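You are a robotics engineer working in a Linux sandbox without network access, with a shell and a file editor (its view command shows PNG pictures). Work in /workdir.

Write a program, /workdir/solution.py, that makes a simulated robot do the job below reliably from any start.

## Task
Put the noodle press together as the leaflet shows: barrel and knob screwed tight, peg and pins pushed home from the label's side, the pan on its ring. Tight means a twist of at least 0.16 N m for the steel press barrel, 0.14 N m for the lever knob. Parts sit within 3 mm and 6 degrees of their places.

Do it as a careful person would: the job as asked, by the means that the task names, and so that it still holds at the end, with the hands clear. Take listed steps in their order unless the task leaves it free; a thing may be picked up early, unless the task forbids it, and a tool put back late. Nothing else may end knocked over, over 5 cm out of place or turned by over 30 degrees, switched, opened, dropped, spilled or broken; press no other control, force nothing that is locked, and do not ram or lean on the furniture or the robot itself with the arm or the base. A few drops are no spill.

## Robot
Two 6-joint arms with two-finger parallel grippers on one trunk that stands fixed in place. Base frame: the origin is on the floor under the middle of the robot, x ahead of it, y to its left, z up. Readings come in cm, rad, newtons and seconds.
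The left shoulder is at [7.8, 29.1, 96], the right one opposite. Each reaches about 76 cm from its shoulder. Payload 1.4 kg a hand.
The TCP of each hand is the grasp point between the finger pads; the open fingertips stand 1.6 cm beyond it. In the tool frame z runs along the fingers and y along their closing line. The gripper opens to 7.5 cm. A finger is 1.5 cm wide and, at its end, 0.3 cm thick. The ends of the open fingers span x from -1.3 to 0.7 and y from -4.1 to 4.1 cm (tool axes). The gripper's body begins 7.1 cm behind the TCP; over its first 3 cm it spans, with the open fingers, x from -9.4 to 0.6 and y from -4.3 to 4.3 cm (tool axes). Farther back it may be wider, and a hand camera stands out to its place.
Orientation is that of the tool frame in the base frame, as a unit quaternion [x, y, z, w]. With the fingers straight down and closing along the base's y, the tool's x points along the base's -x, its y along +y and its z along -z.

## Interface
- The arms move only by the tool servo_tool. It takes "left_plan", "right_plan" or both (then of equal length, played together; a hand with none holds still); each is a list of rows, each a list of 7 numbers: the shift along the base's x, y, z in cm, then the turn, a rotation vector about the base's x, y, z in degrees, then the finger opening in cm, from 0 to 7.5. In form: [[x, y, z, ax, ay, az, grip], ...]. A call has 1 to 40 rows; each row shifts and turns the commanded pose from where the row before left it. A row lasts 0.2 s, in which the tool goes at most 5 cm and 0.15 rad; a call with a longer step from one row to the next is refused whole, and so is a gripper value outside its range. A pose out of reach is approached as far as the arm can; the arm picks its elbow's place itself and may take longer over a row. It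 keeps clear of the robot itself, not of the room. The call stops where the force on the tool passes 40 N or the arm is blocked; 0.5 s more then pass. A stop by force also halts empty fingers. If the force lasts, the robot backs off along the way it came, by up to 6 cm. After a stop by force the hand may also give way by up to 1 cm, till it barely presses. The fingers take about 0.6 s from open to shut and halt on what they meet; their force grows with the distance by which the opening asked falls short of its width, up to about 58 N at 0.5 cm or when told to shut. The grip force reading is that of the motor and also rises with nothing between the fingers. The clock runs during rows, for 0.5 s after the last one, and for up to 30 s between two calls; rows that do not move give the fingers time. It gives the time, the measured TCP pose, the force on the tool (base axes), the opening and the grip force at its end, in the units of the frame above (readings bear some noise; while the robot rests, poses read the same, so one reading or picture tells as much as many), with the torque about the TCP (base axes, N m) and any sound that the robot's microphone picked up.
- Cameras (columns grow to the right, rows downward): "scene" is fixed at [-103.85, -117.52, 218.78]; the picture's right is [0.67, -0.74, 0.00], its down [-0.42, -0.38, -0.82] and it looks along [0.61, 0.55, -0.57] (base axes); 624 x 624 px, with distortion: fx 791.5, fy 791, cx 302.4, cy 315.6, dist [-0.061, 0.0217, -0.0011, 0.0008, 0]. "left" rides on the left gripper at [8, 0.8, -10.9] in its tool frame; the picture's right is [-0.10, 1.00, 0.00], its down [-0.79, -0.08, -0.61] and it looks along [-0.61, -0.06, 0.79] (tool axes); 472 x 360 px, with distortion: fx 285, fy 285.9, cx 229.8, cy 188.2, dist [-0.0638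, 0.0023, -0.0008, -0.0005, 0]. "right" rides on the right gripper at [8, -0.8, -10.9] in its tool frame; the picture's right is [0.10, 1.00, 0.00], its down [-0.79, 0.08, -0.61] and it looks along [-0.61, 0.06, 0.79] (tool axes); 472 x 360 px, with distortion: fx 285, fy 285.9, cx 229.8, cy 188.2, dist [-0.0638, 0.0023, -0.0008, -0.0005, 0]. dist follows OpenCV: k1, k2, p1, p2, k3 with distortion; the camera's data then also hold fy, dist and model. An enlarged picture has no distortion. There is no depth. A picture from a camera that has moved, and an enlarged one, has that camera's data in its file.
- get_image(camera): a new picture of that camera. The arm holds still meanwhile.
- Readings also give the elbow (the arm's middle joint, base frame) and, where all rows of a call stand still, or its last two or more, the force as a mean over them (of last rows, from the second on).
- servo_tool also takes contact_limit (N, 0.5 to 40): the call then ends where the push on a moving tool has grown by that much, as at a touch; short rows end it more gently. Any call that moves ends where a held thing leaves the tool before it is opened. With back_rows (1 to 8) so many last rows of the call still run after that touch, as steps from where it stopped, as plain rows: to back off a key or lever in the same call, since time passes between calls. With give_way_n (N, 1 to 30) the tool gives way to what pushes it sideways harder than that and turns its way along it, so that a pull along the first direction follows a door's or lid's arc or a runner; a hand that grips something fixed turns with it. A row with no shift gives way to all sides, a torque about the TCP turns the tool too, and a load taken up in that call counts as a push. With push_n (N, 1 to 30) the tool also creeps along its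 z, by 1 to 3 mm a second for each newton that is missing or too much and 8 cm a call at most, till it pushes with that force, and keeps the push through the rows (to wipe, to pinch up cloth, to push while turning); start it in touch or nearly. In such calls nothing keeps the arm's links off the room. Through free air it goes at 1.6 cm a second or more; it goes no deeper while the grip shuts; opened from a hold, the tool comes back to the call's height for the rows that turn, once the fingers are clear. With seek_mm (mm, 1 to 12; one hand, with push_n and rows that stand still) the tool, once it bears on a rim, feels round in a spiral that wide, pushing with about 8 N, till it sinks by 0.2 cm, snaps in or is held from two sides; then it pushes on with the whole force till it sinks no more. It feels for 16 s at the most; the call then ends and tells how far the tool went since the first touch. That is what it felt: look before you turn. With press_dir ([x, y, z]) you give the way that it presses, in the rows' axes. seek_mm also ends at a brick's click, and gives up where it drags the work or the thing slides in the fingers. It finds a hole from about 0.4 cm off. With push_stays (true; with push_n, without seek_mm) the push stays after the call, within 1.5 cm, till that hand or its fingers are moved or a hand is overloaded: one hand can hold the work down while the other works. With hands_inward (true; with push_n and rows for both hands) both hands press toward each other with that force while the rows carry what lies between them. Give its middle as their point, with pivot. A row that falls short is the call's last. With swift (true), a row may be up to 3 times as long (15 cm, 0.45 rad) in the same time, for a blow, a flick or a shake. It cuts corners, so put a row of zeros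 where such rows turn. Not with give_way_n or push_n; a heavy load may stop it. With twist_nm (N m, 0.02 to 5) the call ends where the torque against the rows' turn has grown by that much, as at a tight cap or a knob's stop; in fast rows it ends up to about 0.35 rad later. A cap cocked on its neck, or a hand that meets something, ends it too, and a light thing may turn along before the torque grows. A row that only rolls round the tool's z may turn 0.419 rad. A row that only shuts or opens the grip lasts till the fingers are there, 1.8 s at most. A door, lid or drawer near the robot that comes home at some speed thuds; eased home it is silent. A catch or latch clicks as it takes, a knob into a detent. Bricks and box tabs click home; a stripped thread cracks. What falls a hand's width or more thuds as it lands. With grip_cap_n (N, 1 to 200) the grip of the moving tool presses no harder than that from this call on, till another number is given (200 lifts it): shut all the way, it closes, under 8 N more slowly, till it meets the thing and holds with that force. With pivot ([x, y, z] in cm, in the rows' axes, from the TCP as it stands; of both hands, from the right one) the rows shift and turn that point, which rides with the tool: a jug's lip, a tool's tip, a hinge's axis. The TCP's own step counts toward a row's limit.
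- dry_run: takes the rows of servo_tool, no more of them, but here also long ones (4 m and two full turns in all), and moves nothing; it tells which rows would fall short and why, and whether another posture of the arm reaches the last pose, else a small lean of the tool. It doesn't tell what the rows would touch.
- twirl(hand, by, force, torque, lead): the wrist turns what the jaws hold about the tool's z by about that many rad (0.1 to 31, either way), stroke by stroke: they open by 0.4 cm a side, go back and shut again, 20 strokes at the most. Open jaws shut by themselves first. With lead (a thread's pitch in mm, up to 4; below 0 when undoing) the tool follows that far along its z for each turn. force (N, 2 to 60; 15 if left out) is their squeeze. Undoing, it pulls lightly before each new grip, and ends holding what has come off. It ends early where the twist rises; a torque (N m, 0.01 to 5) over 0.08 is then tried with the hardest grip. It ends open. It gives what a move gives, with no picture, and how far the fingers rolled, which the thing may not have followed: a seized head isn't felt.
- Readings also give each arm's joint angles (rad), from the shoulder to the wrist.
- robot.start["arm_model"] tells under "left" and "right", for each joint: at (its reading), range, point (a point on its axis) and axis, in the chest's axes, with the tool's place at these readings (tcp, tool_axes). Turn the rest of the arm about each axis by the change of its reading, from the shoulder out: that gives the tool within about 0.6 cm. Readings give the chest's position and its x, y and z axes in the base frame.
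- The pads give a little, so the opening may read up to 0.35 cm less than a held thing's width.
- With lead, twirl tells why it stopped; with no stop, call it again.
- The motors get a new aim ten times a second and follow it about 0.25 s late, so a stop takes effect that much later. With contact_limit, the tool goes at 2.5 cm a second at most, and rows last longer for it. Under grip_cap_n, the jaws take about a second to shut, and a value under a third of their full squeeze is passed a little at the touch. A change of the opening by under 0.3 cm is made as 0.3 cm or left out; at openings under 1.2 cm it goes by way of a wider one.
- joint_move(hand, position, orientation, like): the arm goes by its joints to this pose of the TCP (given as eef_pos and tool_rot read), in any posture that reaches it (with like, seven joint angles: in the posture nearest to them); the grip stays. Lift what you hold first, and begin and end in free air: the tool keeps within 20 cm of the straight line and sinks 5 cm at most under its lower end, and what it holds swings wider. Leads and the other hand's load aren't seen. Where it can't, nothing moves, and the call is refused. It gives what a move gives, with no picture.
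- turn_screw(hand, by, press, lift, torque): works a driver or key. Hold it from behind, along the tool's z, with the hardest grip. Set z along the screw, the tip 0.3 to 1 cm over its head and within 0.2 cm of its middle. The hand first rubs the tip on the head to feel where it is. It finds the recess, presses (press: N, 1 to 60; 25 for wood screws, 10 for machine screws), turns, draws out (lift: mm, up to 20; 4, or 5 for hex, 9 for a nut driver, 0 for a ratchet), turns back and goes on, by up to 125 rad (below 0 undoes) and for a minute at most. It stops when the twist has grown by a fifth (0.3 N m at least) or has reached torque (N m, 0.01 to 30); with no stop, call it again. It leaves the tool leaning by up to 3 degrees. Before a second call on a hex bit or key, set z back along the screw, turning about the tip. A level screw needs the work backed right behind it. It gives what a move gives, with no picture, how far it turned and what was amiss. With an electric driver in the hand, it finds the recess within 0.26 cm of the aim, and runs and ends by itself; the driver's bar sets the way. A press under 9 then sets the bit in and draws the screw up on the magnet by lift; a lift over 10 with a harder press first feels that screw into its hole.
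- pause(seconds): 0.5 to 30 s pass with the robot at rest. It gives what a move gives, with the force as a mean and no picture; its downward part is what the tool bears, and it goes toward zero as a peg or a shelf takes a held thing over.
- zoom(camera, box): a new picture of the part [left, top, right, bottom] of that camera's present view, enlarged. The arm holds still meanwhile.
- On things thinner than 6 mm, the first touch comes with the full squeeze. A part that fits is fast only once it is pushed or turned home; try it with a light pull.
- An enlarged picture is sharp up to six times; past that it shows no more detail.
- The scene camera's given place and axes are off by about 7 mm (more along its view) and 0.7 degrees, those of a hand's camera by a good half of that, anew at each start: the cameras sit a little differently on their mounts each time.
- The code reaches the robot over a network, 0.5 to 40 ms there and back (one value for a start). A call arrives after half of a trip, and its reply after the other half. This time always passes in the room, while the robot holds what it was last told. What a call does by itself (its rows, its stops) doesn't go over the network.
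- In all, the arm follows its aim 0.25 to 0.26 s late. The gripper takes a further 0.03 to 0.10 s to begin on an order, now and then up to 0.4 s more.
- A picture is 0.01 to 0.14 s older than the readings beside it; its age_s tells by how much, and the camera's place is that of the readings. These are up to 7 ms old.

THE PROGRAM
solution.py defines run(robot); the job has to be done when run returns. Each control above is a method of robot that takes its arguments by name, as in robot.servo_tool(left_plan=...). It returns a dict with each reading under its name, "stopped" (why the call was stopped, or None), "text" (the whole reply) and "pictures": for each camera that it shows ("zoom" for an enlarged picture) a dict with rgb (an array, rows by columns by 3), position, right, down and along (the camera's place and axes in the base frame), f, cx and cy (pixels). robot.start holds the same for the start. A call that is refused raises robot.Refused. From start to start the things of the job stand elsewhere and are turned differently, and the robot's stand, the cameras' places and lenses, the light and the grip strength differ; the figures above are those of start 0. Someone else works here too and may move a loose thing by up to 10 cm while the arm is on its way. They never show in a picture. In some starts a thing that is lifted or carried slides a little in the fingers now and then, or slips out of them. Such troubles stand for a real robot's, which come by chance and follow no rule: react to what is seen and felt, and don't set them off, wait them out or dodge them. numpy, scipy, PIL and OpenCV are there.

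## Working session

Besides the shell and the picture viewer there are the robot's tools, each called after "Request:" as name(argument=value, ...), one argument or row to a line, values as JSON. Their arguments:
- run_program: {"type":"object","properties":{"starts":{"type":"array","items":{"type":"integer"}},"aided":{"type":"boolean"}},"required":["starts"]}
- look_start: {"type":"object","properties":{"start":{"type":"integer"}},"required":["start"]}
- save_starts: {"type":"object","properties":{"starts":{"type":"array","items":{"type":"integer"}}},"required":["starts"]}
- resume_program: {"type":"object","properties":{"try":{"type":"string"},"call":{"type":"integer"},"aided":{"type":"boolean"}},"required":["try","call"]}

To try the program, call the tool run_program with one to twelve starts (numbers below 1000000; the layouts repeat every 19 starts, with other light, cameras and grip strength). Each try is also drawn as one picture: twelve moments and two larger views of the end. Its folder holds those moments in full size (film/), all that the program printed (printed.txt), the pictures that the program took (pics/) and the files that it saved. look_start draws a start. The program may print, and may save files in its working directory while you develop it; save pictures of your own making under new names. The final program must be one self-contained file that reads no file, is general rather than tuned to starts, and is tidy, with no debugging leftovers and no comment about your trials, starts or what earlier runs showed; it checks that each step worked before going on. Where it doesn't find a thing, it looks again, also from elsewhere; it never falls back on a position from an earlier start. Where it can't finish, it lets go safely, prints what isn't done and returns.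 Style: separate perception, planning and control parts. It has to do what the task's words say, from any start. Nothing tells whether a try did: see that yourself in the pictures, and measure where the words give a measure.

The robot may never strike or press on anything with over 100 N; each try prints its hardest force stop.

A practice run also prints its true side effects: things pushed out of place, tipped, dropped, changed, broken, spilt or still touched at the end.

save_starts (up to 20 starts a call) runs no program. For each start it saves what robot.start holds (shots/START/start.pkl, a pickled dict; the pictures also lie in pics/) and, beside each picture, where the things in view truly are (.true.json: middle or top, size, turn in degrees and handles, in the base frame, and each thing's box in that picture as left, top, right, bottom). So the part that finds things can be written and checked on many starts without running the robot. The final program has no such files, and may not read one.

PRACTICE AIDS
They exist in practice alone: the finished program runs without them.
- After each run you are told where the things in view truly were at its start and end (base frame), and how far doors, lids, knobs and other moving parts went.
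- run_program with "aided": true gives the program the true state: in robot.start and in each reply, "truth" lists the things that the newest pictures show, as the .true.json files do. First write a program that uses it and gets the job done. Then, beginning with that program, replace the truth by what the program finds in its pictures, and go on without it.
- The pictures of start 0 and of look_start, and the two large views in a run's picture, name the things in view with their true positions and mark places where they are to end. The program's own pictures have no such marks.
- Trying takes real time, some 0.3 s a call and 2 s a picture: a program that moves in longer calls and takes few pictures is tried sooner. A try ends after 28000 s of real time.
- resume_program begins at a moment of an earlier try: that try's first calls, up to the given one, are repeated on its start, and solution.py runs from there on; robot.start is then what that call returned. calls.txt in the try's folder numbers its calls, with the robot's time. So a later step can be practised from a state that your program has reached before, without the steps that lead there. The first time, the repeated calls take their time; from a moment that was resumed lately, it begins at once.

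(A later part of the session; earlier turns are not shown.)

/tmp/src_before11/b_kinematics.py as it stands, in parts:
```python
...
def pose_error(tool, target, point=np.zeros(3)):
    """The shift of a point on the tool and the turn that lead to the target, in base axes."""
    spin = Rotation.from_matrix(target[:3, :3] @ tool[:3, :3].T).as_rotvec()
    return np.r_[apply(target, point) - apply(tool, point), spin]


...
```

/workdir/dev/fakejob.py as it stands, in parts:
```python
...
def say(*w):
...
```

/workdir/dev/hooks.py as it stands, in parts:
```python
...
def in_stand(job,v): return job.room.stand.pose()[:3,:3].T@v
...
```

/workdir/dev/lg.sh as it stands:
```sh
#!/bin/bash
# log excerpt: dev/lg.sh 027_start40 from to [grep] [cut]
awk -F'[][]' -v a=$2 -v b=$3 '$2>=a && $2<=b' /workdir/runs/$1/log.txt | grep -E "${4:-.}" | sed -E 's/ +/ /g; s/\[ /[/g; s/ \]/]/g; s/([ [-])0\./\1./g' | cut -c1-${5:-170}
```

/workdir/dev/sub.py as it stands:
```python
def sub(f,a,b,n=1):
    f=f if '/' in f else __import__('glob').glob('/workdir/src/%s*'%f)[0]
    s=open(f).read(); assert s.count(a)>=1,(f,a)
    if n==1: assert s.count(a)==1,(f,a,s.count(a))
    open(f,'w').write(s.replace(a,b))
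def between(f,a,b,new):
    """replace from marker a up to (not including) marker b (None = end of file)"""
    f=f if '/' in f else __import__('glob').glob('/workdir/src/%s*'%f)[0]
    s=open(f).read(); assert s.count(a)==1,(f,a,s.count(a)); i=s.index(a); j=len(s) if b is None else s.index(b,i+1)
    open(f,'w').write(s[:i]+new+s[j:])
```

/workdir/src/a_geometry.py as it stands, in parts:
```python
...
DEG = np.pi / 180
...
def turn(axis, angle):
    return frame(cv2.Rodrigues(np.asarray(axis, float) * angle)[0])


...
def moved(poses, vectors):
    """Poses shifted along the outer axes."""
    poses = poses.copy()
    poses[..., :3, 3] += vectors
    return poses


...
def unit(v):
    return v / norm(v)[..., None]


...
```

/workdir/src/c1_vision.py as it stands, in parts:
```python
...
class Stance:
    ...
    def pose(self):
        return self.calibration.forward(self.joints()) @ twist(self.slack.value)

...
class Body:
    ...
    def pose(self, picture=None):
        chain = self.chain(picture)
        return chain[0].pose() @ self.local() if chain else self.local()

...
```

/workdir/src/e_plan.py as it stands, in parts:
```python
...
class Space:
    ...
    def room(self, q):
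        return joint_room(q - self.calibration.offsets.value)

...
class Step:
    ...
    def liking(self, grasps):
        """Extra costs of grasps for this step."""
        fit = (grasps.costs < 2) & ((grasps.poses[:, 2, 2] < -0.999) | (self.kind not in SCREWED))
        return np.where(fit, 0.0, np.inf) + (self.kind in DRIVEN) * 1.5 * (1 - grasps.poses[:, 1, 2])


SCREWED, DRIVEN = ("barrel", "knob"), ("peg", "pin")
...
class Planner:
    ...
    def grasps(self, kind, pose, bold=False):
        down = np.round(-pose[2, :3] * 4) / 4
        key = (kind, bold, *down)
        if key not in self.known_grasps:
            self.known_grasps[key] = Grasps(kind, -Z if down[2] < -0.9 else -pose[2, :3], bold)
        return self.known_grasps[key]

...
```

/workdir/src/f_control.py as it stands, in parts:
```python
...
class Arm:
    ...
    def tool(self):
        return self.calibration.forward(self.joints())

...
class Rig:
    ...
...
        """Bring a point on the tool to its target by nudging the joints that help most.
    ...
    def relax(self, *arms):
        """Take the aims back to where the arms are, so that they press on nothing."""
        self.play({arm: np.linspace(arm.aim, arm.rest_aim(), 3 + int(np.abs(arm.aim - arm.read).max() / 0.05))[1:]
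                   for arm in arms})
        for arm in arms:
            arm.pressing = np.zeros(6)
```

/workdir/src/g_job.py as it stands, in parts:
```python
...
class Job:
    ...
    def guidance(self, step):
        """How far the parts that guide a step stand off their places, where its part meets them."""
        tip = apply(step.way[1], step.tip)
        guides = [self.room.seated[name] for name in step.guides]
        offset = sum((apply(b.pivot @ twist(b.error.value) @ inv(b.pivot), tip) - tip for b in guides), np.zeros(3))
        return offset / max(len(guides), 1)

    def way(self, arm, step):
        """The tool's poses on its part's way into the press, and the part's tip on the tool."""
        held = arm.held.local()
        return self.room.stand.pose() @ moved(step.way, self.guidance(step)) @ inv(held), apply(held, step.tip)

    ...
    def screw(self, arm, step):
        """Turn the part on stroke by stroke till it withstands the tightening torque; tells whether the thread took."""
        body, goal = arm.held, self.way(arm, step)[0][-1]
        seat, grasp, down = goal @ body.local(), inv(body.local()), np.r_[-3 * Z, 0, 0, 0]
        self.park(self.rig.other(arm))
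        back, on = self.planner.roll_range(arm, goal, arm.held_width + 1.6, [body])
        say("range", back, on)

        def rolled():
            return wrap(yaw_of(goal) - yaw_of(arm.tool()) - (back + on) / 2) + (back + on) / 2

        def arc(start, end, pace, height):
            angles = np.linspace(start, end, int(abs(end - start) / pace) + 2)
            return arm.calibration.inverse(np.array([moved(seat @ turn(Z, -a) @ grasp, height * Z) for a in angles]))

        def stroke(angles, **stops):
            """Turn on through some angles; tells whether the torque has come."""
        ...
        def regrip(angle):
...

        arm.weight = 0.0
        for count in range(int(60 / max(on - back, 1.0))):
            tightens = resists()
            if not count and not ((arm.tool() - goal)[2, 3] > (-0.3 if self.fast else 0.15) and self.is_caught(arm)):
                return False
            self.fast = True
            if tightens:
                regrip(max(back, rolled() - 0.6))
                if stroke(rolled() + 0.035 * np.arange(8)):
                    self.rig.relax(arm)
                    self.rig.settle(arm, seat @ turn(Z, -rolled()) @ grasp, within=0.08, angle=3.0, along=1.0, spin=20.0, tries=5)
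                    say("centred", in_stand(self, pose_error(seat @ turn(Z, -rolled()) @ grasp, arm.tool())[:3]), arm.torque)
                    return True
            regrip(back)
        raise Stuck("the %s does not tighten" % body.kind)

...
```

```bash
cd /workdir && sed -n 330,600p src/e_plan.py
```

```text
class Transfer:
    """Which arm takes a part and how; spot is set where it only goes to another place on the bench."""

    def __init__(self, body, arm, grasp, width, cost, spot=None):
        self.body, self.arm, self.grasp, self.width, self.cost, self.spot = body, arm, grasp, width, cost, spot


class Planner:
    def __init__(self, room, arms):
        self.room, self.arms = room, arms
        self.random = np.random.default_rng(0)
        self.known_grasps = {}
        self.unrest = 0.0

    def partner(self, arm):
        return self.arms[HANDS[1 - HANDS.index(arm.hand)]]

    def space(self, arm, width, but=(), other=None, load=False, unseen=True):
        """The other arm is taken to be at the given joint angles; if there are none, parked."""
        partner = self.partner(arm)
        riding = hand_balls(partner.width)
        if partner.held:
            skin = apply(partner.held.local(), partner.held.shape.skin)
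            riding = np.vstack([riding, np.c_[skin, np.full(len(skin), 0.5)]])
        centres, radii = partner.calibration.balls(np.reshape(PARKED if other is None else other, (-1, 6)), riding)
        balls = centres.reshape(-1, 3), np.tile(radii, len(centres))
        carried = apply(arm.held.local(), arm.held.shape.skin) if load and arm.held else None
        unknown = [(UNSEEN, np.eye(4), 0.0)] if self.room.missing and unseen else []
        return Space(arm, self.room.solids(but) + [(TRUNK, np.eye(4), 0.0)] + unknown, balls, width, carried)

    def path(self, arm, goal, other):
        """A path with as wide a berth as can be had; a load gets more, as it may slide in the fingers."""
        space = self.space(arm, max(arm.width, arm.grip), other=other, load=True)
        for margin in (3.5, FREE) if arm.held else (FREE,):
            try:
                return find_path(space, arm.joints(), goal, margin, tries=120)
            except Stuck:
                pass
        return find_path(space, arm.joints(), goal, margin=1.2)

    def view(self, arm, points, distances=(15, 30), shun=(), but=(), other=None, lowest=12, roam=False):
        """Joint angles from which the arm's camera sees the points, across the shunned directions."""
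        n, target = 8000, points.mean(0)
        rise, side = self.random.uniform(lowest, 80, n) * DEG, self.random.uniform(0, 2 * np.pi, n)
        out = np.c_[np.cos(rise) * np.cos(side), np.cos(rise) * np.sin(side), np.sin(rise)]
        distance = self.random.uniform(*distances, n)
        bearing = self.random.uniform((-0.25, -0.36, 1), (0.25, -0.2, 1), (n, 3))
        cameras = np.tile(np.eye(4), (n, 1, 1))
        cameras[:, :3, :3] = basis(-out, self.random.normal(size=(n, 3))) @ np.swapaxes(basis(bearing, X), 1, 2)
        cameras[:, :3, 3] = target + distance[:, None] * out
        space = self.space(arm, arm.width, other=other)
        q = space.joints(cameras @ inv(arm.camera))
        costs = distance / 30 + 0.25 * np.abs(q - arm.joints()).max(1) + sum(1.5 * (out @ u) ** 2 for u in shun)
        if roam:
            costs -= 0.6 * np.minimum(np.abs(q - arm.joints())[:, 3:], 1.3).sum(1)
        order = np.flatnonzero(space.room(q) > 0.1)
        solids = [(b.shape, b.pose()) for b in self.room.bodies if b not in but and not isinstance(b.carrier, Arm)]
        partner = self.partner(arm)
        screens = [partner.calibration.balls(at, hand_balls(partner.width)) for at in ([PARKED] if other is None else other[:2])]
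        for point in points:
            eyes = cameras[order, :3, 3] + 1.2 * self.random.normal(size=(3, len(order), 3))
            costs[order] += 6 / len(points) * hidden_from(point, eyes.reshape(-1, 3), solids, screens).reshape(3, -1).mean(0)
        order = order[np.argsort(costs[order])]
        for batch in np.array_split(order, len(order) // 100 + 1):
            free = batch[space.gaps(q[batch]) > FREE + 0.4]
            if len(free):
                return q[free[0]]
        raise Stuck("no view for the %s camera" % arm.hand)

    def survey(self, arm, points, count):
        """Joint angles of views that together show points on the bench from several sides."""
        space = self.space(arm, 0)
        q = self.random.uniform((-0.7, -0.6, 0.6, -1.3, 0.6, -1.7), (1.2, 1.0, 2.3, 1.4, 2.5, 1.7), (40000, 6))
        cameras = arm.calibration.forward(q) @ arm.camera
        q = q[(cameras[:, 2, 2] < -0.6) & (cameras[:, 2, 3] > BENCH + 24) & (cameras[:, 2, 3] < BENCH + 52)][:2500]
        q = q[space.gaps(q) > FREE + 0.4][:700]
        cameras = arm.calibration.forward(q) @ arm.camera
        rays = points - cameras[:, None, :3, 3]
        ranges = norm(rays)
        rays /= ranges[..., None]
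        u, v, w = np.moveaxis(rays @ cameras[:, :3, :3], -1, 0)
        worth = (np.abs(u) < 0.74 * w) & (v > -0.58 * w) & (v < 0.3 * w) & (np.abs(u) > 0.7 * (v + 0.16 * w))
        worth = worth * np.clip(45 / ranges, 0, 1) ** 2 * np.clip(-2.5 * rays[..., 2] - 0.9, 0, 1)
        chosen, novelty = [], np.ones(worth.shape)
        for _ in range(count):
            i = (worth * novelty).sum(1).argmax()
            novelty *= 1 - worth[i] * (0.45 + 0.55 * np.exp(-norm(rays - rays[i]) ** 2 / 0.15))
            chosen.append(q[i])
        tour = [arm.joints()]
        while chosen:
            tour.append(chosen.pop(int(norm(np.array(chosen) - tour[-1]).argmin())))
        return tour[1:]

    def grasps(self, kind, pose, bold=False):
        down = np.round(-pose[2, :3] * 4) / 4
        key = (kind, bold, *down)
        if key not in self.known_grasps:
            self.known_grasps[key] = Grasps(kind, -Z if down[2] < -0.9 else -pose[2, :3], bold)
        return self.known_grasps[key]

    def costs(self, arm, ways, widths, but=(), snug=False, leeway=0.0):
        """Costs of ways for open fingers; snug fingers are open by just enough to let go."""
        costs = np.full(len(ways), np.inf)
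        for width in set(widths):
            space = self.space(arm, width + 0.7 if snug else opening(width), but)
            costs[widths == width] = way_costs(space, ways[widths == width], leeway=leeway)
        return costs

    def pick_costs(self, arm, body, grasps, leeway=0.0):
        costs = grasps.costs + self.unrest * self.random.random(len(grasps.costs))
        return costs + self.costs(arm, bench_ways(body.pose() @ grasps.poses), grasps.widths, [body], leeway=leeway)

    def seat_costs(self, arm, step, body, poses, widths, stand, leeway=0.0):
        """Costs of taking a part into the press, for each grasp and each of the part's like turns."""
        held = (SYMMETRY[step.kind][None] @ poses[:, None]).reshape(-1, 4, 4)
        ways = (stand @ step.route)[None] @ held[:, None]
        ways = np.concatenate([ways, backed(ways[:, -1:], 3.5)], 1)
        costs = self.costs(arm, ways, np.repeat(widths, len(SYMMETRY[step.kind])), [body], True, leeway)
        if step.kind in SCREWED:
            costs += np.nan_to_num(2 - SIDE[arm.hand] * arm.calibration.inverse(ways[:, 1])[:, 5])
        return costs.reshape(len(poses), -1)

    def roll_range(self, arm, tool, width, but):
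        """How far the tool can roll back and on about its own z."""
        angles, space = np.arange(-45, 46) * 0.1, self.space(arm, width, but)
        q = space.joints(np.array([tool @ turn(Z, a) for a in angles]))
        good = space.room(q) > 0.1
        good[good] = space.gaps(q[good]) > FINE
        good[1:] &= np.abs(np.diff(np.nan_to_num(q), axis=0)).max(1) < 0.5
        return -0.1 * np.cumprod(good[44::-1]).sum(), 0.1 * np.cumprod(good[46:]).sum()

    def backing(self, arm, step, other):
        """A tool pose with the fingertips on the far face, either side of a pin, and their point of touch."""
        stand, options = self.room.stand.pose(), []
        face, width, spins = BACKINGS[step.name]
        far = shift(step.seat[0, 3], face, step.seat[2, 3])
        for spin, tilt in itertools.product(np.array(spins) * DEG, np.arange(-50, 51, 10) * DEG):
            touch = np.array([0.8 * np.clip(-6 * tilt, -1, 1), 0, 1.6])
            options.append((stand @ far @ turn(Y, spin) @ turn(X, np.pi / 2) @ turn(Y, tilt) @ shift(*-touch), touch))
        tools, inward = np.array([tool for tool, _ in options]), stand[:3, :3] @ step.inward
        space = self.space(arm, width, other=other)
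        costs = way_costs(space, np.stack([moved(tools, d * inward) for d in (4.0, 0.7, 2.0)], 1))
        pusher = apply(self.partner(arm).calibration.forward(other[-1]), HAND_BALLS[:, :3])
        for i in np.flatnonzero(np.isfinite(costs)):
            levers = jacobian(arm.hand, space.joints(tools[i]), options[i][1])[:3].T @ inward
            costs[i] += 0.1 * norm(levers[3:]) + 10 / (norm(apply(tools[i], HAND_BALLS[:, :3])[:, None] - pusher).min() - 3)
        if not np.isfinite(costs.min()):
            raise Stuck("no room to back the press")
        return options[costs.argmin()]

    def direct(self, body, step, leeway):
        """The best way to take a part from where it lies straight into the press, or None."""
        best, grasps = None, self.grasps(body.kind, body.pose(), leeway > 0)
        for arm in self.arms.values():
            costs = self.pick_costs(arm, body, grasps) + step.liking(grasps)
            few = np.argsort(costs)[:min(np.isfinite(costs).sum(), 1200 // len(SYMMETRY[step.kind]))]
            if len(few):
                costs = costs[few] + self.seat_costs(arm, step, body, grasps.poses[few], grasps.widths[few],
                                                     self.room.stand.pose(), leeway).min(1)
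                i = few[costs.argmin()]
                if costs.min() < (best.cost if best else np.inf):
                    best = Transfer(body, arm, grasps.poses[i], grasps.widths[i], costs.min())
        return best

    def mending(self, body, step):
        """The best grasp of a part that is in the press."""
        grasps, options = self.grasps(body.kind, np.eye(4)), []
        costs = grasps.costs + step.liking(grasps) + self.unrest * self.random.random(len(grasps.costs))
        few = np.flatnonzero(np.isfinite(costs))
        for arm in self.arms.values():
            found = costs[few, None] + self.seat_costs(arm, step, body, grasps.poses[few], grasps.widths[few], self.room.stand.pose())
            i, k = np.unravel_index(found.argmin(), found.shape)
            options.append(Transfer(body, arm, SYMMETRY[body.kind][k] @ grasps.poses[few[i]], grasps.widths[few[i]], found.min()))
        best = min(options, key=lambda t: t.cost)
        if np.isinf(best.cost):
            raise Stuck("no way to take the %s again" % step.name)
        return best

    def blockers(self, body):
        """The loose parts that lie in the way of the best grasp of a part."""
        grasps = self.grasps(body.kind, body.pose(), bold=True)
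        near = [b for b in self.room.loose() if b is not body and norm(b.middle() - body.middle()) < 18 + b.shape.radius]
        ways, options = bench_ways(body.pose() @ grasps.poses), []
        for arm in self.arms.values():
            costs = grasps.costs + self.costs(arm, ways, grasps.widths, [body] + near)
            few = np.argsort(costs)[:min(np.isfinite(costs).sum(), 60)]
            hits = {b: np.isinf(self.costs(arm, ways[few], grasps.widths[few], [body] + [o for o in near if o is not b]))
                    for b in near}
            for k, i in enumerate(few):
                blocking = [b for b in near if hits[b][k]]
                options.append((costs[i] + 3 * len(blocking), blocking))
        return min(options, key=lambda o: o[0], default=(0, []))[1]

    def spots(self, body, rest, keep_out, shunned):
        """Free poses for a part on the bench, and a cost for each."""
        places = np.c_[self.random.choice(self.room.bench, 3500), self.random.uniform(-np.pi, np.pi, 3500)]
        poses = bench_poses(places) @ shift(*-apply(rest, body.shape.middle)[:2], 0) @ rest
        skin = body.shape.skin[np.unique(np.round(apply(rest, body.shape.skin)[:, :2] / 1.5), axis=0, return_index=True)[1]]
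        points = skin @ np.swapaxes(poses[:, :3, :3], 1, 2) + poses[:, None, :3, 3]
        taken = [apply(b.pose(), b.shape.skin)[:, :2] for b in self.room.bodies if b is not body]
        gaps = cKDTree(np.vstack(taken + [self.room.off_bench])).query(points[..., :2], distance_upper_bound=8)[0].min(1)
        good = np.flatnonzero(gaps > 2.8)
        room = footprint_gaps(keep_out, points[good].reshape(-1, 3)).min(0).reshape(len(good), -1).min(1, initial=9)
        for other in shunned:
            room[norm(points[good, :, :2] - other.middle()[:2]).min(1, initial=99) < 12] = 0
        good, room = good[room > 3.0], room[room > 3.0]
        return poses[good], 3 / np.minimum(gaps[good], 8) + 3 / room

    def handover(self, body, leeway):
        """Transfers by which one hand lifts an upset part and the other takes it the right way up, or None."""
        upright = shift(0, 0, BENCH) @ rest_poses(body.kind)[0]
        now, later, pairs = self.grasps(body.kind, body.pose(), leeway > 0), self.grasps(body.kind, upright), []
        takes = np.flatnonzero((bench_gaps(upright @ later.poses, later.widths + 2.2) > FINE) & (later.poses[:, 2, 2] < -0.7))
        radii = hand_balls(0)[:, 3]
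        taking = np.array([apply(later.poses[k], hand_balls(opening(later.widths[k]))[:, :3]) for k in takes])
        for giver in self.arms.values():
            costs = self.pick_costs(giver, body, now, leeway)
            for i in self.random.permutation(np.flatnonzero(np.isfinite(costs)))[:60]:
                giving = apply(now.poses[i], hand_balls(now.widths[i] + 1)[:, :3])
                gaps = (norm(taking[:, :, None] - giving) - radii - radii[:, None]).min((1, 2))
                pairs += [(costs[i] + later.costs[k] + 2 / min(gap, 3), giver, i, k) for k, gap in zip(takes, gaps) if gap > 0.7]
        for _, giver, i, k in sorted(pairs, key=lambda pair: pair[0])[:40]:
            taker, spots = self.partner(giver), np.tile(np.eye(4), (12000, 1, 1))
            spots[:, :3, :3] = Rotation.from_quat(self.random.normal(size=(len(spots), 4))).as_matrix()
            spots[:, :3, 3] = self.random.uniform((30, -20, 86), (50, 15, 108), (len(spots), 3))
            tools = {giver: spots @ now.poses[i], taker: spots @ later.poses[k]}
            q = {arm: arm.calibration.inverse(np.stack([tool, backed(tool, 5.5)], 1)) for arm, tool in tools.items()}
            room = np.min([self.space(arm, 0).room(q[arm]).min(1) for arm in q], 0)
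            for n in np.argsort(-room)[:min((room > 0.2).sum(), 20)]:
                rest = self.space(taker, opening(later.widths[k]), [body])
                arms = Space(taker, [], giver.calibration.balls(q[giver][n, 0], HAND_BALLS), later.widths[k])
                if min(rest.gaps(q[taker][n]).min(), arms.gaps(q[taker][n]).min() + 2,
                       self.space(giver, now.widths[i], [body]).gaps(q[giver][n]).min()) > 2.5:
                    return (Transfer(body, giver, now.poses[i], now.widths[i], 0.0, spots[n]),
                            Transfer(body, taker, later.poses[k], later.widths[k], 0.0))
        return None

    def relay(self, body, rest, step, keep_out, shunned=(), leeway=0.0):
        """The best way to put a part down elsewhere, lying in a given way, so that it can go on from there, or None."""
        spots, spot_costs = self.spots(body, rest, keep_out, shunned)
        if not len(spots):
            return None

        def prospects(arm, poses, widths, costs, leeway):
            costs = np.where(bench_gaps(spots[0] @ poses, widths + 2.2) + leeway > FINE, costs, np.inf)
            few = np.argsort(costs)[:min(np.isfinite(costs).sum(), 40)]
            space = self.space(arm, 0)
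            room = space.room(space.joints(bench_ways(spots[:, None] @ poses[few])[..., (0, 2, 3), :, :]))
            room = (room + (0.06, 0, 0.06)).min(-1)
            rough = np.where(room > ROOM, costs[few] + 0.15 / np.clip(room, ROOM, 0.4), np.inf)
            return arm, poses[few], widths[few], costs[few], leeway, rough

        def checked(planner, arms, spot):
            options = [(np.inf, None, None, None)]
            for arm, poses, widths, costs, leeway, rough in arms:
                top = np.argsort(rough[spot])[:min(np.isfinite(rough[spot]).sum(), 8)]
                found = planner.costs(arm, bench_ways(spots[spot] @ poses[top]), widths[top], [body], leeway=leeway)
                options += [(cost, arm, poses[i], widths[i]) for cost, i in zip(costs[top] + found, top)]
            return min(options, key=lambda o: o[0])

        arms = self.arms.values()
        if isinstance(body.carrier, Arm):
            puts = [prospects(body.carrier, inv(body.local())[None], np.array([body.carrier.held_width]), np.zeros(1), 0.6)]
        else:
            now = self.grasps(body.kind, body.pose(), leeway > 0)
            puts = [prospects(a, now.poses, now.widths, self.pick_costs(a, body, now, leeway), leeway) for a in arms]
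        if not any(np.isfinite(p[-1]).any() for p in puts):
            return None
        later, future = self.grasps(body.kind, rest), self.future(step, self.room.loose())
```

```bash
cd /workdir && grep -n "CAMERA\|camera" src/b_kinematics.py src/f_control.py | head -20; cat dev/fakeall.sh; bash dev/lg.sh 038_start63 1143 1562 'TROUBLE|inserted|inspect|refind|SLID|hold|centred|relay|fetch|search|found' 150 | head -60
```

```text
src/b_kinematics.py:113:    """Balls (x, y, z, radius) that cover the gripper and its camera, in the tool frame."""
src/f_control.py:24:        self.camera = inv(forward(hand, self.read)) @ camera_pose(reply["pictures"][hand])
src/f_control.py:118:    """The robot: both arms and the cameras."""
src/f_control.py:132:    def as_picture(self, data, camera):
src/f_control.py:134:        if camera == "scene":
src/f_control.py:135:            return Picture(data, camera, stances, self.scene_mount)
src/f_control.py:136:        arm = self.arms[camera]
src/f_control.py:137:        return Picture(data, camera, stances, arm.calibration.mount, forward(camera, arm.read))
src/f_control.py:139:    def picture(self, camera, box=None):
src/f_control.py:141:            reply, name = self.robot.get_image(camera=camera), camera
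src/f_control.py:143:            reply, name = self.robot.zoom(camera=camera, box=[int(v) for v in box]), "zoom"
src/f_control.py:144:        return self.as_picture(reply["pictures"][name], camera)
src/f_control.py:151:        return self.picture(picture.camera, np.r_[middle - half, middle + half])
cd /workdir; python3 dev/fakejob.py 0 1 2 3 4 5 6 7 8 > /tmp/fa.txt 2>&1 & timeout 570 python3 dev/fakejob.py 9 10 11 12 13 14 15 16 17 18 > /tmp/fb.txt 2>&1; wait; cat /tmp/fa.txt /tmp/fb.txt | tr -s ' ' | cut -c1-220
[1143] inspect fork pin .71 [-. -.06 .01] [-.22 -. .67]
[1145] refind head .77 286 [.1 .1 -.13 .]
[1154] refind head .8 295 [-.4 .18 . .01]
[1154] relay head right [42. -16. 1.72] 6.67 .0
[1156] refind head .75 251 [.15 -.09 -.01 -.]
[1166] hold head .77 .09 [.05 .02 -.02 -. .01 -.] down [.5 -. .87]
[1172] refind head .76 266 [-.08 -.04 -.05 -.]
[1172] fetch head block left 1.88 [. -.77 -.64]
[1175] refind head .04 185 [. . . .]
[1175] refind head .0 113 [. . . .]
[1175] refind head .0 106 [. . . .]
[1175] TROUBLE the head is not where it was
[1176] search ['head'] 3
[1203] found [('lever', array([38.47, 23.36, -2.85]), np.float64(1.0)), ('head', array([34.38, -18.91, 1.72]), np.float64(1.0))]
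[1203] fetch head block left 3.2 [. -.5 -.87]
[1207] refind head .74 278 [.04 -.24 -.01 .]
[1214] TROUBLE stopped in row 5 (left hand): the held thing left the tool; the commanded pose is now the measured one
[1215] search ['head'] 3
[1242] found [('lever', array([38.47, 23.36, -2.85]), np.float64(1.0)), ('head', array([34.39, -19.07, 1.73]), np.float64(1.0))]
[1242] relay head right [46.5 -19. .4] 4.13 .0
[1244] refind head .68 286 [.17 .01 -.11 .01]
[1251] hold head .72 .08 [.05 .04 .02 . -.01 .] down [. . 1.]
[1257] refind head .65 303 [-.06 -.09 -.03 -.01]
[1257] fetch head block left 2.79 [. -.77 -.64]
[1261] refind head .73 171 [.27 -.32 -.07 -.]
[1276] hold head .7 .19 [.04 -. -.15 .01 . -.01] down [.77 .03 .64]
[1294] inserted head block True True short by -.2
[1301] inspect head block .63 [-.07 -.09 -.09] [.41 -.07 .35]
[1301] relay knob left [42. 54.5 1.78] 3.8 .0
[1305] refind knob .84 57 [.24 -.45 -.03 .]
[1316] hold knob .86 .39 [.11 . -.32 -. -.04 .] down [.76 -.01 .66]
[1322] refind knob .83 60 [.03 .04 -.16 -.]
[1322] fetch knob left 1.9 [. . -1.]
[1324] refind knob .81 60 [-.4 .01 -.06 -.01]
[1335] hold knob .72 .36 [.22 .04 -.25 -.01 -.02 .] down [. . 1.]
[1464] centred [-.02 -.02 .15] [.09 -.17 .08]
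[1464] inserted knob True True short by .16
[1473] inspect knob .74 [-.01 -.33 .02] [-1.57 .59 .]
[1476] inspect knob .75 [.02 -.28 .03] [-.36 .15 -.]
[1476] TROUBLE the knob is off its seat
[1485] inspect knob .8 [-.04 -.33 -.04] [-.94 1.13 -.]
[1488] inspect knob .77 [.01 -.3 -.01] [.07 .04 -.]
[1509] centred [-.14 .03 .38] [-.1 -.14 .7]
[1509] inserted knob True True short by .38
[1518] inspect knob .8 [-. -.21 .] [-.9 -.11 -.]
[1518] fetch pan left 2.47 [. .64 -.77]
[1521] refind pan .62 213 [.65 .23 -.03 -.01]
[1534] hold pan .6 .3 [.16 .07 -.19 -.01 -.01 .] down [.63 .01 .77]
[1557] inspect pan .61 [-.05 -.15 .05] [.28 -.07 -.23]
```

```bash
cd /workdir && grep -h "inspect knob\|centred" runs/035_start*/log.txt runs/037_start60/log.txt | cut -c1-120; cat runs/038_start63/printed.txt | tail -12 | cut -c1-600; sed -n 1,257p src/f_control.py
```

```text
[1517] inspect knob 0.63 [ 0.03 -0.14 -0.09] [-0.13 -0.1  -0.  ]
[1391] inspect knob 0.68 [-0.04 -0.15 -0.15] [-0.6  -0.05  0.  ]
[1298] inspect knob 0.67 [-0.02 -0.31 -0.1 ] [-0.5   0.33  0.  ]
[1301] inspect knob 0.65 [-0.01 -0.31 -0.13] [-0.22  0.41  0.  ]
[1310] inspect knob 0.67 [-0.02 -0.3  -0.09] [-0.29 -0.34  0.  ]
[1313] inspect knob 0.65 [-0.02 -0.29 -0.1 ] [-0.15  0.08  0.  ]
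[1337] inspect knob 0.61 [ 0.02 -0.18 -0.14] [ 1.43 -0.06 -0.  ]
[1646] inspect knob 0.64 [-0.06 -0.03 -0.16] [-0.07 -0.05 -0.  ]
[1181] inspect knob 0.68 [-0.05 -0.18 -0.1 ] [-0.87  0.    0.  ]
[1023] inspect knob 0.65 [ 0.07 -0.38 -0.21] [-2.36  0.38  0.  ]
[1026] inspect knob 0.63 [ 0.1  -0.32 -0.13] [-1.6   0.56  0.  ]
[1036] inspect knob 0.62 [ 0.12 -0.36 -0.14] [-3.93 -0.19  0.  ]
[1040] inspect knob 0.59 [ 0.12 -0.3  -0.12] [ 0.1  -0.52  0.  ]
[1065] inspect knob 0.65 [ 0.01 -0.22 -0.07] [-0.65 -0.41  0.  ]
[1033] inspect knob 0.12 [-0.54 -0.56  1.01] [ 0.44 -1.15 -0.  ]
[1036] inspect knob 0.1 [-0.98  0.68  1.51] [-2.72 -2.99 -0.  ]
[1040] inspect knob 0.23 [ 0.62 -0.46 -1.47] [-8.5   0.77 -0.  ]
[1119] inspect knob 0.67 [-0.04 -0.29 -0.12] [-0.18 -0.55  0.  ]
[1122] inspect knob 0.63 [ 0.02 -0.25 -0.09] [-0.11 -0.51  0.  ]
[1131] inspect knob 0.65 [-0.02 -0.25 -0.13] [-0.39  0.   -0.  ]
[1134] inspect knob 0.63 [-0.02 -0.25 -0.11] [ 0.19 -0.05  0.  ]
[1160] inspect knob 0.58 [-0.04 -0.27 -0.29] [ 6.67 -4.32  0.  ]
[1163] inspect knob 0.56 [-0.01 -0.23 -0.16] [ 3.   -1.46  0.  ]
[1108] inspect knob 0.67 [-0.02 -0.21 -0.12] [-1.15  1.45 -0.  ]
[1704] centred [ 0.03 -0.02  0.21] [ 0.02 -0.17  0.09]
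[1713] inspect knob 0.83 [ 0.03 -0.09  0.  ] [-0.67  0.17 -0.  ]
END 1563 12


# ======================================================================================
# Control
# ======================================================================================

STIFFNESS = np.array([80.0, 80.0, 80.0, 10.0, 10.0, 10.0])
DEAD_BAND = np.array([0.006, 0.020, 0.014, 0.016, 0.016, 0.011])
JOINT_SETS = np.array(list(itertools.product((0.0, 1.0), repeat=6)))[1:]


class Arm:
    """One arm's state. Each joint trails its aim by a bias and, either way, by its friction.

    The doubt that the robot's commanded pose still matches the aim grows with each move."""

    def __init__(self, hand, reply):
        self.hand, self.calibration = hand, Calibration(hand)
        self.bias, self.friction, self.heading = np.zeros(6), DEAD_BAND.copy(), np.zeros(6)
        self.grip, self.aim, self.pressing = 7.5, None, np.zeros(6)
        self.held, self.held_width, self.weight, self.doubt = None, 0.0, 0.0, 0.0
        self.tool_read = self.read = self.width = self.stance = None
        self.note(reply)
        self.camera = inv(forward(hand, self.read)) @ camera_pose(reply["pictures"][hand])

    def note(self, reply):
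        hand = self.hand
        tool = frame(Rotation.from_quat(reply[hand + "_tool_rot"]).as_matrix(), reply[hand + "_eef_pos"])
        self.width, self.torque = reply[hand + "_grip_width"], np.array(reply[hand + "_torque"])
        self.force = np.array(reply.get(hand + "_mean force", reply[hand + "_contact_force"]))
        read, trust = np.delete(reply[hand + "_joint angles"], 2), np.repeat([0.07, 1.0], 3)
        slopes = jacobian(hand, read) * trust[:, None]
        miss = pose_error(forward(hand, read), tool) * trust
        self.read, self.tool_read = read + np.linalg.solve(slopes.T @ slopes + 0.7 * np.eye(6), slopes.T @ miss), tool
        if self.aim is None:
            self.aim = self.read.copy()
        self.stance = Stance(self.calibration, self.read, self.strain(), self.width)

    def strain(self):
        return np.clip(2 * (self.aim - self.read - self.bias) / self.friction, -1, 1)

    def joints(self):
        return self.stance.joints()

    def tool(self):
        return self.calibration.forward(self.joints())

    def holds(self):
        return self.width > 0.3 * self.held_width

    def yield_to(self, q, force, torque=np.zeros(3), point=np.zeros(3)):
        """How far the aims have to lead for the tool to exert a force (N) and torque (N m)."""
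        return jacobian(self.hand, q, point).T @ np.r_[np.asarray(force) / 100, torque] / STIFFNESS

    def wrench(self, force, point):
        """A force at a point on the tool, as a force and a torque about the TCP."""
        return np.r_[force, np.cross(self.tool()[:3, :3] @ point, force) / 100]

    def lead(self, q):
        """What the aims need beyond friction to keep the arm at q with its load."""
        if self.held is None:
            return self.bias
        middle = apply(self.held.local(), self.held.shape.middle)
        return self.bias + self.yield_to(q, self.weight * Z, point=middle)

    def aims_along(self, path, wrenches=np.zeros(6), ease=False):
        """Aims for rows of true joint angles and of wrenches.

        A joint that need not move keeps its aim, or is eased so that it does not break loose by itself."""
        aims, aim, reached = [], self.aim - self.pressing, self.joints()
        if ease:
            aim = np.clip(aim, self.rest_aim() - 0.55 * self.friction, self.rest_aim() + 0.55 * self.friction)
        wrenches = np.broadcast_to(wrenches, np.shape(path))
        self.heading = np.zeros(6)
        for i, q in enumerate(path):
            ahead = path[min(i + 2, len(path) - 1)] - reached
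            moves = (np.abs(ahead) > 0.0012) | (self.heading * (q - reached) > 0)
            self.heading = np.where(moves, np.sign(np.where(np.abs(q - reached) > 0.002, q - reached, ahead)), self.heading)
            wanted = self.calibration.read_joints(q, self.heading) + self.lead(q) + self.friction * self.heading
            aim, reached = np.where(moves, wanted, aim), np.where(moves, q, reached)
            self.pressing = self.yield_to(q, wrenches[i, :3], wrenches[i, 3:]) if wrenches[i].any() else np.zeros(6)
            aims.append(aim + self.pressing)
        return np.array(aims)

    def learn(self, before):
        """After a move through free air, correct bias and friction by how far the joints trail."""
        trail = self.aim - self.read - self.lead(self.joints()) - self.friction * self.heading
        stuck = np.abs(self.read - before) < 0.0015
        self.doubt += 2.0 * (np.abs(trail * self.heading) > 0.012 + DEAD_BAND).any()
        trail = np.clip(trail + 0.002 * stuck * self.heading, -0.02, 0.02) * np.abs(self.heading)
        self.bias = np.clip(self.bias + 0.45 * trail, -1.5 * DEAD_BAND, 1.5 * DEAD_BAND)
        self.friction = np.clip(self.friction + 0.15 * trail * self.heading, 0.4 * DEAD_BAND, 2 * DEAD_BAND)

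    def rest_aim(self):
        return self.read + self.lead(self.joints())


def rows_between(a, b, grip):
    step = pose_error(a, b)
    count = int(max(norm(step[:3]) / 4.8, norm(step[3:]) / 0.145)) + 1
    return [[*map(float, step[:3] / count), *map(float, step[3:] / count / DEG), float(grip)]] * count


def paced(hand, corners, speed):
    """Joint angles for each row along a path that slows down at its corners."""
    path = []
    for a, b in zip(corners, corners[1:]):
        tools = forward(hand, np.linspace(a, b, 9))
        steps = np.array([pose_error(s, t) for s, t in zip(tools, tools[1:])])
        rows = max(8 * norm(steps[:, :3]).max() / 4.0, 8 * norm(steps[:, 3:]).max() / 0.125, np.abs(b - a).max() / 0.12)
        count = int(rows / speed + 2.5)
        pace = np.minimum(np.minimum(np.arange(count), np.arange(count)[::-1]) + 1, 3)
        path += list(a + np.outer(np.cumsum(pace) / pace.sum(), b - a))


class Rig:
    """The robot: both arms and the cameras."""

    def __init__(self, robot):
        self.robot = robot
        self.arms = {hand: Arm(hand, robot.start) for hand in HANDS}
        self.scene_mount = Unknown(spread6((0.8, 0.8, 1.5), 0.8))

    def other(self, arm):
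        return self.arms[HANDS[1 - HANDS.index(arm.hand)]]

    def note(self, reply):
        for arm in self.arms.values():
            arm.note(reply)

    def as_picture(self, data, camera):
        stances = {hand: arm.stance for hand, arm in self.arms.items()}
        if camera == "scene":
            return Picture(data, camera, stances, self.scene_mount)
        arm = self.arms[camera]
        return Picture(data, camera, stances, arm.calibration.mount, forward(camera, arm.read))

    def picture(self, camera, box=None):
        if box is None:
            reply, name = self.robot.get_image(camera=camera), camera
        else:
            reply, name = self.robot.zoom(camera=camera, box=[int(v) for v in box]), "zoom"
        return self.as_picture(reply["pictures"][name], camera)

    def close_up(self, picture, point, span=15.0):
        """An enlarged part of a picture that has just been taken, about span cm wide around a point."""
        seen = apply(inv(picture.pose()), point)
        half = np.clip(span / 2 * picture.focal[0] / seen[2], 60, 150) * picture.size / picture.size[0]
        middle = np.clip(picture.project(seen), half, picture.size - half)
        return self.picture(picture.camera, np.r_[middle - half, middle + half])

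    def play(self, aims, rest=0, **stops):
        """Send rows of joint aims to one arm or both. A stop raises Halted."""
        plans = {}
        for arm, joints in aims.items():
            joints = np.clip(np.vstack([arm.aim, joints]), JOINT_LOW + 0.005, JOINT_HIGH - 0.005)
            tools, arm.aim = forward(arm.hand, joints), joints[-1]
            arm.doubt += np.abs(np.diff(joints, axis=0)).max(1).sum() / 6
            plans[arm] = [row for a, b in zip(tools, tools[1:]) for row in rows_between(a, b, arm.grip)]
        length = max(len(rows) for rows in plans.values()) + rest
        for arm, rows in plans.items():
            rows += [[0.0] * 6 + [float(arm.grip)]] * (length - len(rows))
        for i in range(0, length, 40):
            reply = self.robot.servo_tool(**{arm.hand + "_plan": rows[i:i + 40] for arm, rows in plans.items()}, **stops)
            self.note(reply)
            if reply["stopped"]:
                for arm in self.arms.values():
                    arm.aim, arm.pressing, arm.doubt = arm.read.copy(), np.zeros(6), 2.0
                raise Halted(str(reply["stopped"]))

    def set_aim(self, arm, aim):
        """Rows only shift the commanded pose; a move by the joints sets it outright."""
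        tool = forward(arm.hand, aim)
        with contextlib.suppress(self.robot.Refused):
            reply = self.robot.joint_move(hand=arm.hand, position=tool[:3, 3].tolist(), like=np.insert(aim, 2, 0).tolist(),
                                          orientation=Rotation.from_matrix(tool[:3, :3]).as_quat().tolist())
            say("set_aim", arm.hand, (1e3 * (aim - arm.read)).round(), (1e3 * (aim - np.delete(reply[arm.hand + "_joint angles"], 2))).round())
            arm.aim, arm.pressing, arm.doubt = aim, np.zeros(6), 2.0 * bool(reply["stopped"])
            self.note(reply)

    def follow(self, paths, free=True):
        """Move along rows of true joint angles; free says that nothing is being touched."""
        before = {arm: arm.read for arm in paths}
        self.play({arm: arm.aims_along(path, ease=free) for arm, path in paths.items()}, rest=int(free))
        for arm in paths:
            if arm.held and not arm.holds():
                raise Halted("the %s has slipped out" % arm.held.kind)
            if free:
                arm.learn(before[arm])

    def travel(self, arm, corners):
        """A long move through free air."""
        arm.bias = 0.5 * arm.bias
        if arm.doubt >= 2:
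            self.set_aim(arm, arm.rest_aim())
        self.follow({arm: paced(arm.hand, corners, 0.75 if arm.held else 1.0)})
        if arm.doubt >= 1 and np.abs(arm.joints() - corners[-1]).max() < 0.12:
            self.set_aim(arm, arm.aim)
        if np.abs(arm.joints() - corners[-1]).max() > 0.06:
            raise Halted("the %s arm has not arrived" % arm.hand)

    def line(self, arm, targets, pace=1.2):
        """True joint angles along straight lines of the tool, at most pace cm a row."""
        tools = [arm.tool()]
        for target in targets:
            step = pose_error(tools[-1], target)
            count = int(max(norm(step[:3]), 15 * norm(step[3:])) / pace + 1.5)
            t = np.arange(1, count + 1) / count
            tools += [blend(tools[-1], target, share) for share in 0.6 * t + 0.2 * (1 - np.cos(np.pi * t))]
        path = arm.calibration.inverse(np.array(tools[1:]))
        if np.isnan(path).any():
            raise Stuck("out of the %s arm's reach" % arm.hand)
        return path

    def glide(self, arm, *targets, pace=1.2, free=True):
        self.follow({arm: self.line(arm, targets, pace)}, free)

    def settle(self, arm, target, point=np.zeros(3), within=0.1, angle=1.0, axis=Z, along=0.15, spin=None, tries=8):
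        """Bring a point on the tool to its target by nudging the joints that help most.

        Along an axis, and for the spin about it, other tolerances may hold."""
        scale = np.eye(6) / np.repeat([within, angle * DEG], 3)
        scale[:3, :3] += np.outer(axis, axis) * (1 / along - 1 / within)
        scale[3:, 3:] += np.outer(axis, axis) * (1 / (spin or angle) - 1 / angle) / DEG
        for attempt in range(tries + 1):
            miss = scale @ pose_error(arm.tool(), target, point)
            if norm(miss) < 1 + 0.07 * attempt or attempt == tries:
                return norm(miss)
            slopes = scale @ jacobian(arm.hand, arm.joints(), point) * JOINT_SETS[:, None]
            steps = np.linalg.pinv(slopes) @ miss
            jerks = (0.0025 + 0.0015 * (steps * arm.strain() <= 0)) * JOINT_SETS
            expected = norm(miss - (slopes @ steps[..., None])[..., 0]) ** 2 + ((slopes * jerks[:, None]) ** 2).sum((1, 2))
            expected += 3 * (np.abs(steps) < 0.0015).sum(1, where=JOINT_SETS > 0)
            step = steps[expected.argmin()]
            self.follow({arm: np.linspace(arm.joints(), arm.joints() + step, 2 + int(np.abs(step).max() / 0.03))[1:]})

    def nudge(self, arm, step):
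        """Shift the joints' aims, whether or not the joints have followed so far."""
        self.play({arm: arm.aim + np.outer([0.5, 1.0], step)})

    def press(self, moves, **stops):
        """Move along rows of true joint angles against something that takes the given wrenches."""
        self.play({arm: arm.aims_along(path, wrenches) for arm, (path, wrenches) in moves.items()}, rest=1, **stops)

    def set_grip(self, arm, width):
        arm.grip = width
        self.play({arm: [arm.aim]})
        if width > 0 and abs(arm.width - width) > 0.4:
            self.play({arm: [arm.aim]}, rest=2)

    def relax(self, *arms):
        """Take the aims back to where the arms are, so that they press on nothing."""
        self.play({arm: np.linspace(arm.aim, arm.rest_aim(), 3 + int(np.abs(arm.aim - arm.read).max() / 0.05))[1:]
                   for arm in arms})
        for arm in arms:
            arm.pressing = np.zeros(6)
```

```bash
cd /workdir && bash dev/lg.sh 038_start63 1330 1520 'measure|caught|range' 220 | sed 's/stand \[.*slack/ slack/' | head -20; bash dev/lg.sh 038_start63 1440 1510 'stroke' 120 | head -40
```

```text
[1335] measure [(0.69, 825), (0.68, 1064), (0.79, 293)]  slack [.03 -.16 .01 . -. .] guides [.02 .04 -.02]
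[1344] measure [(0.67, 1659), (0.64, 2055), (0.78, 576)]  slack [.01 -.11 -.02 -. . .] guides [.02 .04 -.03]
[1351] range -.0 4.2
[1361] caught? .55
[1449] !! [] stopped in row 29 (left hand): the torque grew by the amount asked; the commanded pose is now the measured one
[1473] measure [(0.67, 936), (0.67, 885), (0.74, 290)]  slack [.05 -.08 .07 . . -.] guides [.02 -.31 -.01]
[1476] measure [(0.69, 1070), (0.7, 1200), (0.75, 431)]  slack [-.12 .03 .05 -. .01 .01] guides [.02 -.28 .]
[1485] measure [(0.7, 852), (0.67, 921), (0.8, 312)]  slack [.09 -.24 -.01 -. -. -.] guides [.01 -.31 -.06]
[1488] measure [(0.71, 919), (0.69, 1232), (0.77, 433)]  slack [-.11 -.01 .09 -. . .01] guides [.03 -.29 -.03]
[1492] range -.0 4.2
[1497] caught? .54
[1518] measure [(0.66, 615), (0.69, 859), (0.8, 295)]  slack [-.24 .1 -.04 -. .01 .01] guides [.01 -.19 -.02]
[1444] stroke at [-.01 .03 .24] roll .037 F [-5. .2 2.3] T [.12 -.15 .08] w 2.99
[1445] stroke at [-.01 -. .22] roll .077 F [-4.3 .1 1.] T [.09 -.11 .13] w 2.99
[1446] stroke at [-.01 . .29] roll .116 F [-4.3 -.6 1.3] T [.06 -.19 .1] w 2.99
[1447] stroke at [.03 -.04 .19] roll 1.472 F [-3.3 1.5 .2] T [-.05 -.02 .09] w 2.99
[1448] stroke at [-.01 .09 .2] roll 2.830 F [3. -.7 3.4] T [.04 -.17 .1] w 2.99
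[1455] stroke at [-.01 .16 .28] roll .005 F [-6.2 -.4 1.6] T [.14 -.36 .42] w 2.99
[1461] stroke at [-.04 .16 .1] roll .006 F [2.8 -1.6 3.9] T [.07 -.03 .31] w 3.02
[1462] stroke at [.04 .07 .1] roll .015 F [-6.4 2. 1.2] T [.1 -.34 .75] w 3.02
[1493] stroke at [.08 .06 -.01] roll .244 F [-5. -.1 .4] T [-.08 -.28 .53] w 2.99
[1503] stroke at [.1 .12 .49] roll .005 F [-5.2 -.1 -.2] T [.06 -.53 .39] w 2.99
```

```bash
cd /workdir && cp -r src /tmp/src_before12 && cat > /tmp/e1.py <<'EOF'
exec(open('dev/sub.py').read())
sub('g_job', '''                regrip(max(back, rolled() - 0.6))
                if stroke(rolled() + 0.035 * np.arange(8)):
                    self.rig.relax(arm)
                    self.rig.settle(arm, seat @ turn(Z, -rolled()) @ grasp, within=0.08, angle=3.0, along=1.0, spin=20.0, tries=5)
                    say("centred", in_stand(self, pose_error(seat @ turn(Z, -rolled()) @ grasp, arm.tool())[:3]), arm.torque)
                    return True
''', '''                regrip(crosswise)
                if stroke(rolled() + 0.035 * np.arange(8)):
                    self.rig.relax(arm)
                    centred = moved(seat @ turn(Z, -rolled()) @ grasp, -stand[:3, :3] @ self.guidance(step))
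                    say("to centre", in_stand(self, pose_error(centred, arm.tool())[:3]))
                    self.rig.settle(arm, centred, within=0.08, angle=3.0, along=1.0, spin=20.0, tries=5)
                    say("centred", in_stand(self, pose_error(centred, arm.tool())[:3]), arm.torque)
                    return True
''')
sub('g_job', '''        """Turn the part on stroke by stroke till it withstands the tightening torque; tells whether the thread took."""
        body, goal = arm.held, self.way(arm, step)[0][-1]
''', '''        """Turn the part on stroke by stroke till it withstands the tightening torque; tells whether the thread took.

        The torque swings the lever through its play, so the last grip closes across the press and draws it back."""
        body, goal, stand = arm.held, self.way(arm, step)[0][-1], self.room.stand.pose()
''')
sub('g_job', '''        say("range", back, on)
''', '''        crosswise = max(np.linspace(back, max(on - 0.5, back), 20),
                        key=lambda angle: abs((seat @ turn(Z, -angle) @ grasp)[:3, 1] @ stand[:3, 1]))
        say("range", back, on, crosswise)
''')
sub('e_plan', '''        return np.where(fit, 0.0, np.inf) + (self.kind in DRIVEN) * 1.5 * (1 - grasps.poses[:, 1, 2])
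''', '''        end_on = unit(grasps.poses[:, :3] @ np.r_[EYE, 1])[:, 1] < -np.cos(24 * DEG)
        return np.where(fit, 0.0, np.inf) + (self.kind in DRIVEN) * (1.5 * (1 - grasps.poses[:, 1, 2]) + 3.0 * end_on)
''')
sub('e_plan', '''        """Extra costs of grasps for this step."""
''', '''        """Extra costs of grasps: a screw is held along its axis; a pin nearly in line, yet with its tip in sight."""
''')
EOF
python3 /tmp/e1.py; sed -n 100,127p src/b_kinematics.py; grep -n "def unit" -A4 src/a_geometry.py; cat dev/fakejob.py
```

```text
FINGER_BALLS = np.array([(x, r, z, r) for z, r, xs in [
    (1.42, 0.18, (-0.7, 0, 0.57)), (0.75, 0.27, (-1.35, -0.45, 0.48)), (0.0, 0.4, (-1.95, -0.8, 0.35)),
    (-1.0, 0.6, (-2.7, -1.3, 0.15)), (-2.2, 0.83, (-3.6, -1.9, -0.1)), (-3.5, 1.15, (-4.5, -2.5, -0.4)),
    (-5.2, 1.45, (-8.0, -5.5, -3.0, -0.7))] for x in xs])
HAND_BALLS = np.array(
    [(x, y, -7.0, 1.5) for x in (-8.0, -4.4, -0.8) for y in (-3.8, -1.3, 1.3, 3.8)]
    + [(-4.4, 0, z, 3.1) for z in (-10, -13.5, -17)] + [(-8.2, 0, -9.5, 2.0)]
    + [(x, 0, -11.6, 1.0) for x in (0.5, 3, 5.5)] + [(8.7, 0, -11.6, 2.2)])


def hand_balls(width):
    """Balls (x, y, z, radius) that cover the gripper and its camera, in the tool frame."""
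    finger = FINGER_BALLS + (0, width / 2, 0, 0)
    return np.vstack([finger, finger * (1, -1, 1, 1), HAND_BALLS])


def arm_balls(hand, q, riding):
    """Centres and radii of balls that cover the arm, after those that ride on the tool."""
    tool, at = linkage(hand, q)
    crank = at["elbow"] + ELBOW_OFFSET * at["elbow_back"]
    links = [(at["wrist"] - d * at["sway_axis"], 3.7) for d in (5.5, 8.5)] + [(at["hinge"], 4.8)]
    links += [(crank + t * (at["hinge"] - crank), 3.9) for t in (0.8, 0.6, 0.4, 0.2)] + [(crank, 5.0), (at["elbow"], 5.5)]
    links += [(at["shoulder"] + t * (at["elbow"] - at["shoulder"]), 4.5) for t in (0.75, 0.5, 0.25, 0.0)]
    carried = riding[:, :3] @ np.swapaxes(tool[..., :3, :3], -1, -2) + tool[..., None, :3, 3]
    return (np.concatenate([carried, np.stack([c for c, _ in links], -2)], -2),
            np.r_[riding[:, 3], [r for _, r in links]])
89:def unit(v):
90-    return v / norm(v)[..., None]
91-
92-
93-class Shape:
import sys,time
exec(open('/workdir/dev/off.py').read()); exec(open('/workdir/dev/fake.py').read())
LOG=[]
def say(*w):
    if w[0] in('relay','handover','pull','fetch','TROUBLE','line up'): LOG.append(w)
def fit_held(p,b,bs): return .9
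Room.check=lambda s,p:None
def checkpoint(*a): pass
Job.screw=lambda s,arm,step:s.rig.glide(arm,s.way(arm,step)[0][-1]) or True
def _in(s,arm,step,firm=0):
    if step.kind in DRIVEN: s.back_up(arm,step)
    s.rig.glide(arm,s.way(arm,step)[0][-1])
    if step.kind in DRIVEN: o=s.rig.other(arm); s.rig.glide(o,moved(o.tool(),4*s.room.stand.pose()[:3,:3]@step.inward))
    return True
Job.push_in=Job.drive=_in
class Pic:
    def __init__(s): pass
for s in map(int,sys.argv[1:]):
    robot,job=fake_job(s%19); LOG.clear(); t0=time.time(); rng=np.random.default_rng(s)
    for a in job.arms.values(): a.calibration.offsets.value=rng.normal(size=6).clip(-2,2)*np.array([.6,.6,.7,2.1,1.5,1.8])*DEG
    job.rig.note(robot.reply())
    try:
        for step in STEPS:
            job.persist(job.install,step,tries=3)
            if os.environ.get('MEND'): job.persist(job.install,step,tries=3)
        job.stand_back()
        res='OK'
    except Exception as e: res='FAIL %s %r'%(step.name,e)+('' if isinstance(e,Stuck) else traceback.format_exc())
    if res!='OK':
        job.rig.robot=None; del job.rig.picture,job.close_on,job.let_go; job.planner.known_grasps={}; _P(open('/tmp/fail_%d.pkl'%s,'wb')).dump((0,job))
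    print(s,res,'%.0fs'%(time.time()-t0),'calls',robot.calls,'sim %.0f'%robot.time,' '.join('%s%s%s'%(w[1][:4],'!' if w[-1] else '','?' if w[-2]>25 else '') if w[0]=='relay' else 'PULL-'+w[1] if w[0]=='pull' else '[%s]'%w[1] if w[0]=='TROUBLE' else '|' if w[0]=='fetch' else '' for w in LOG).replace('  ',' '),flush=True)
```

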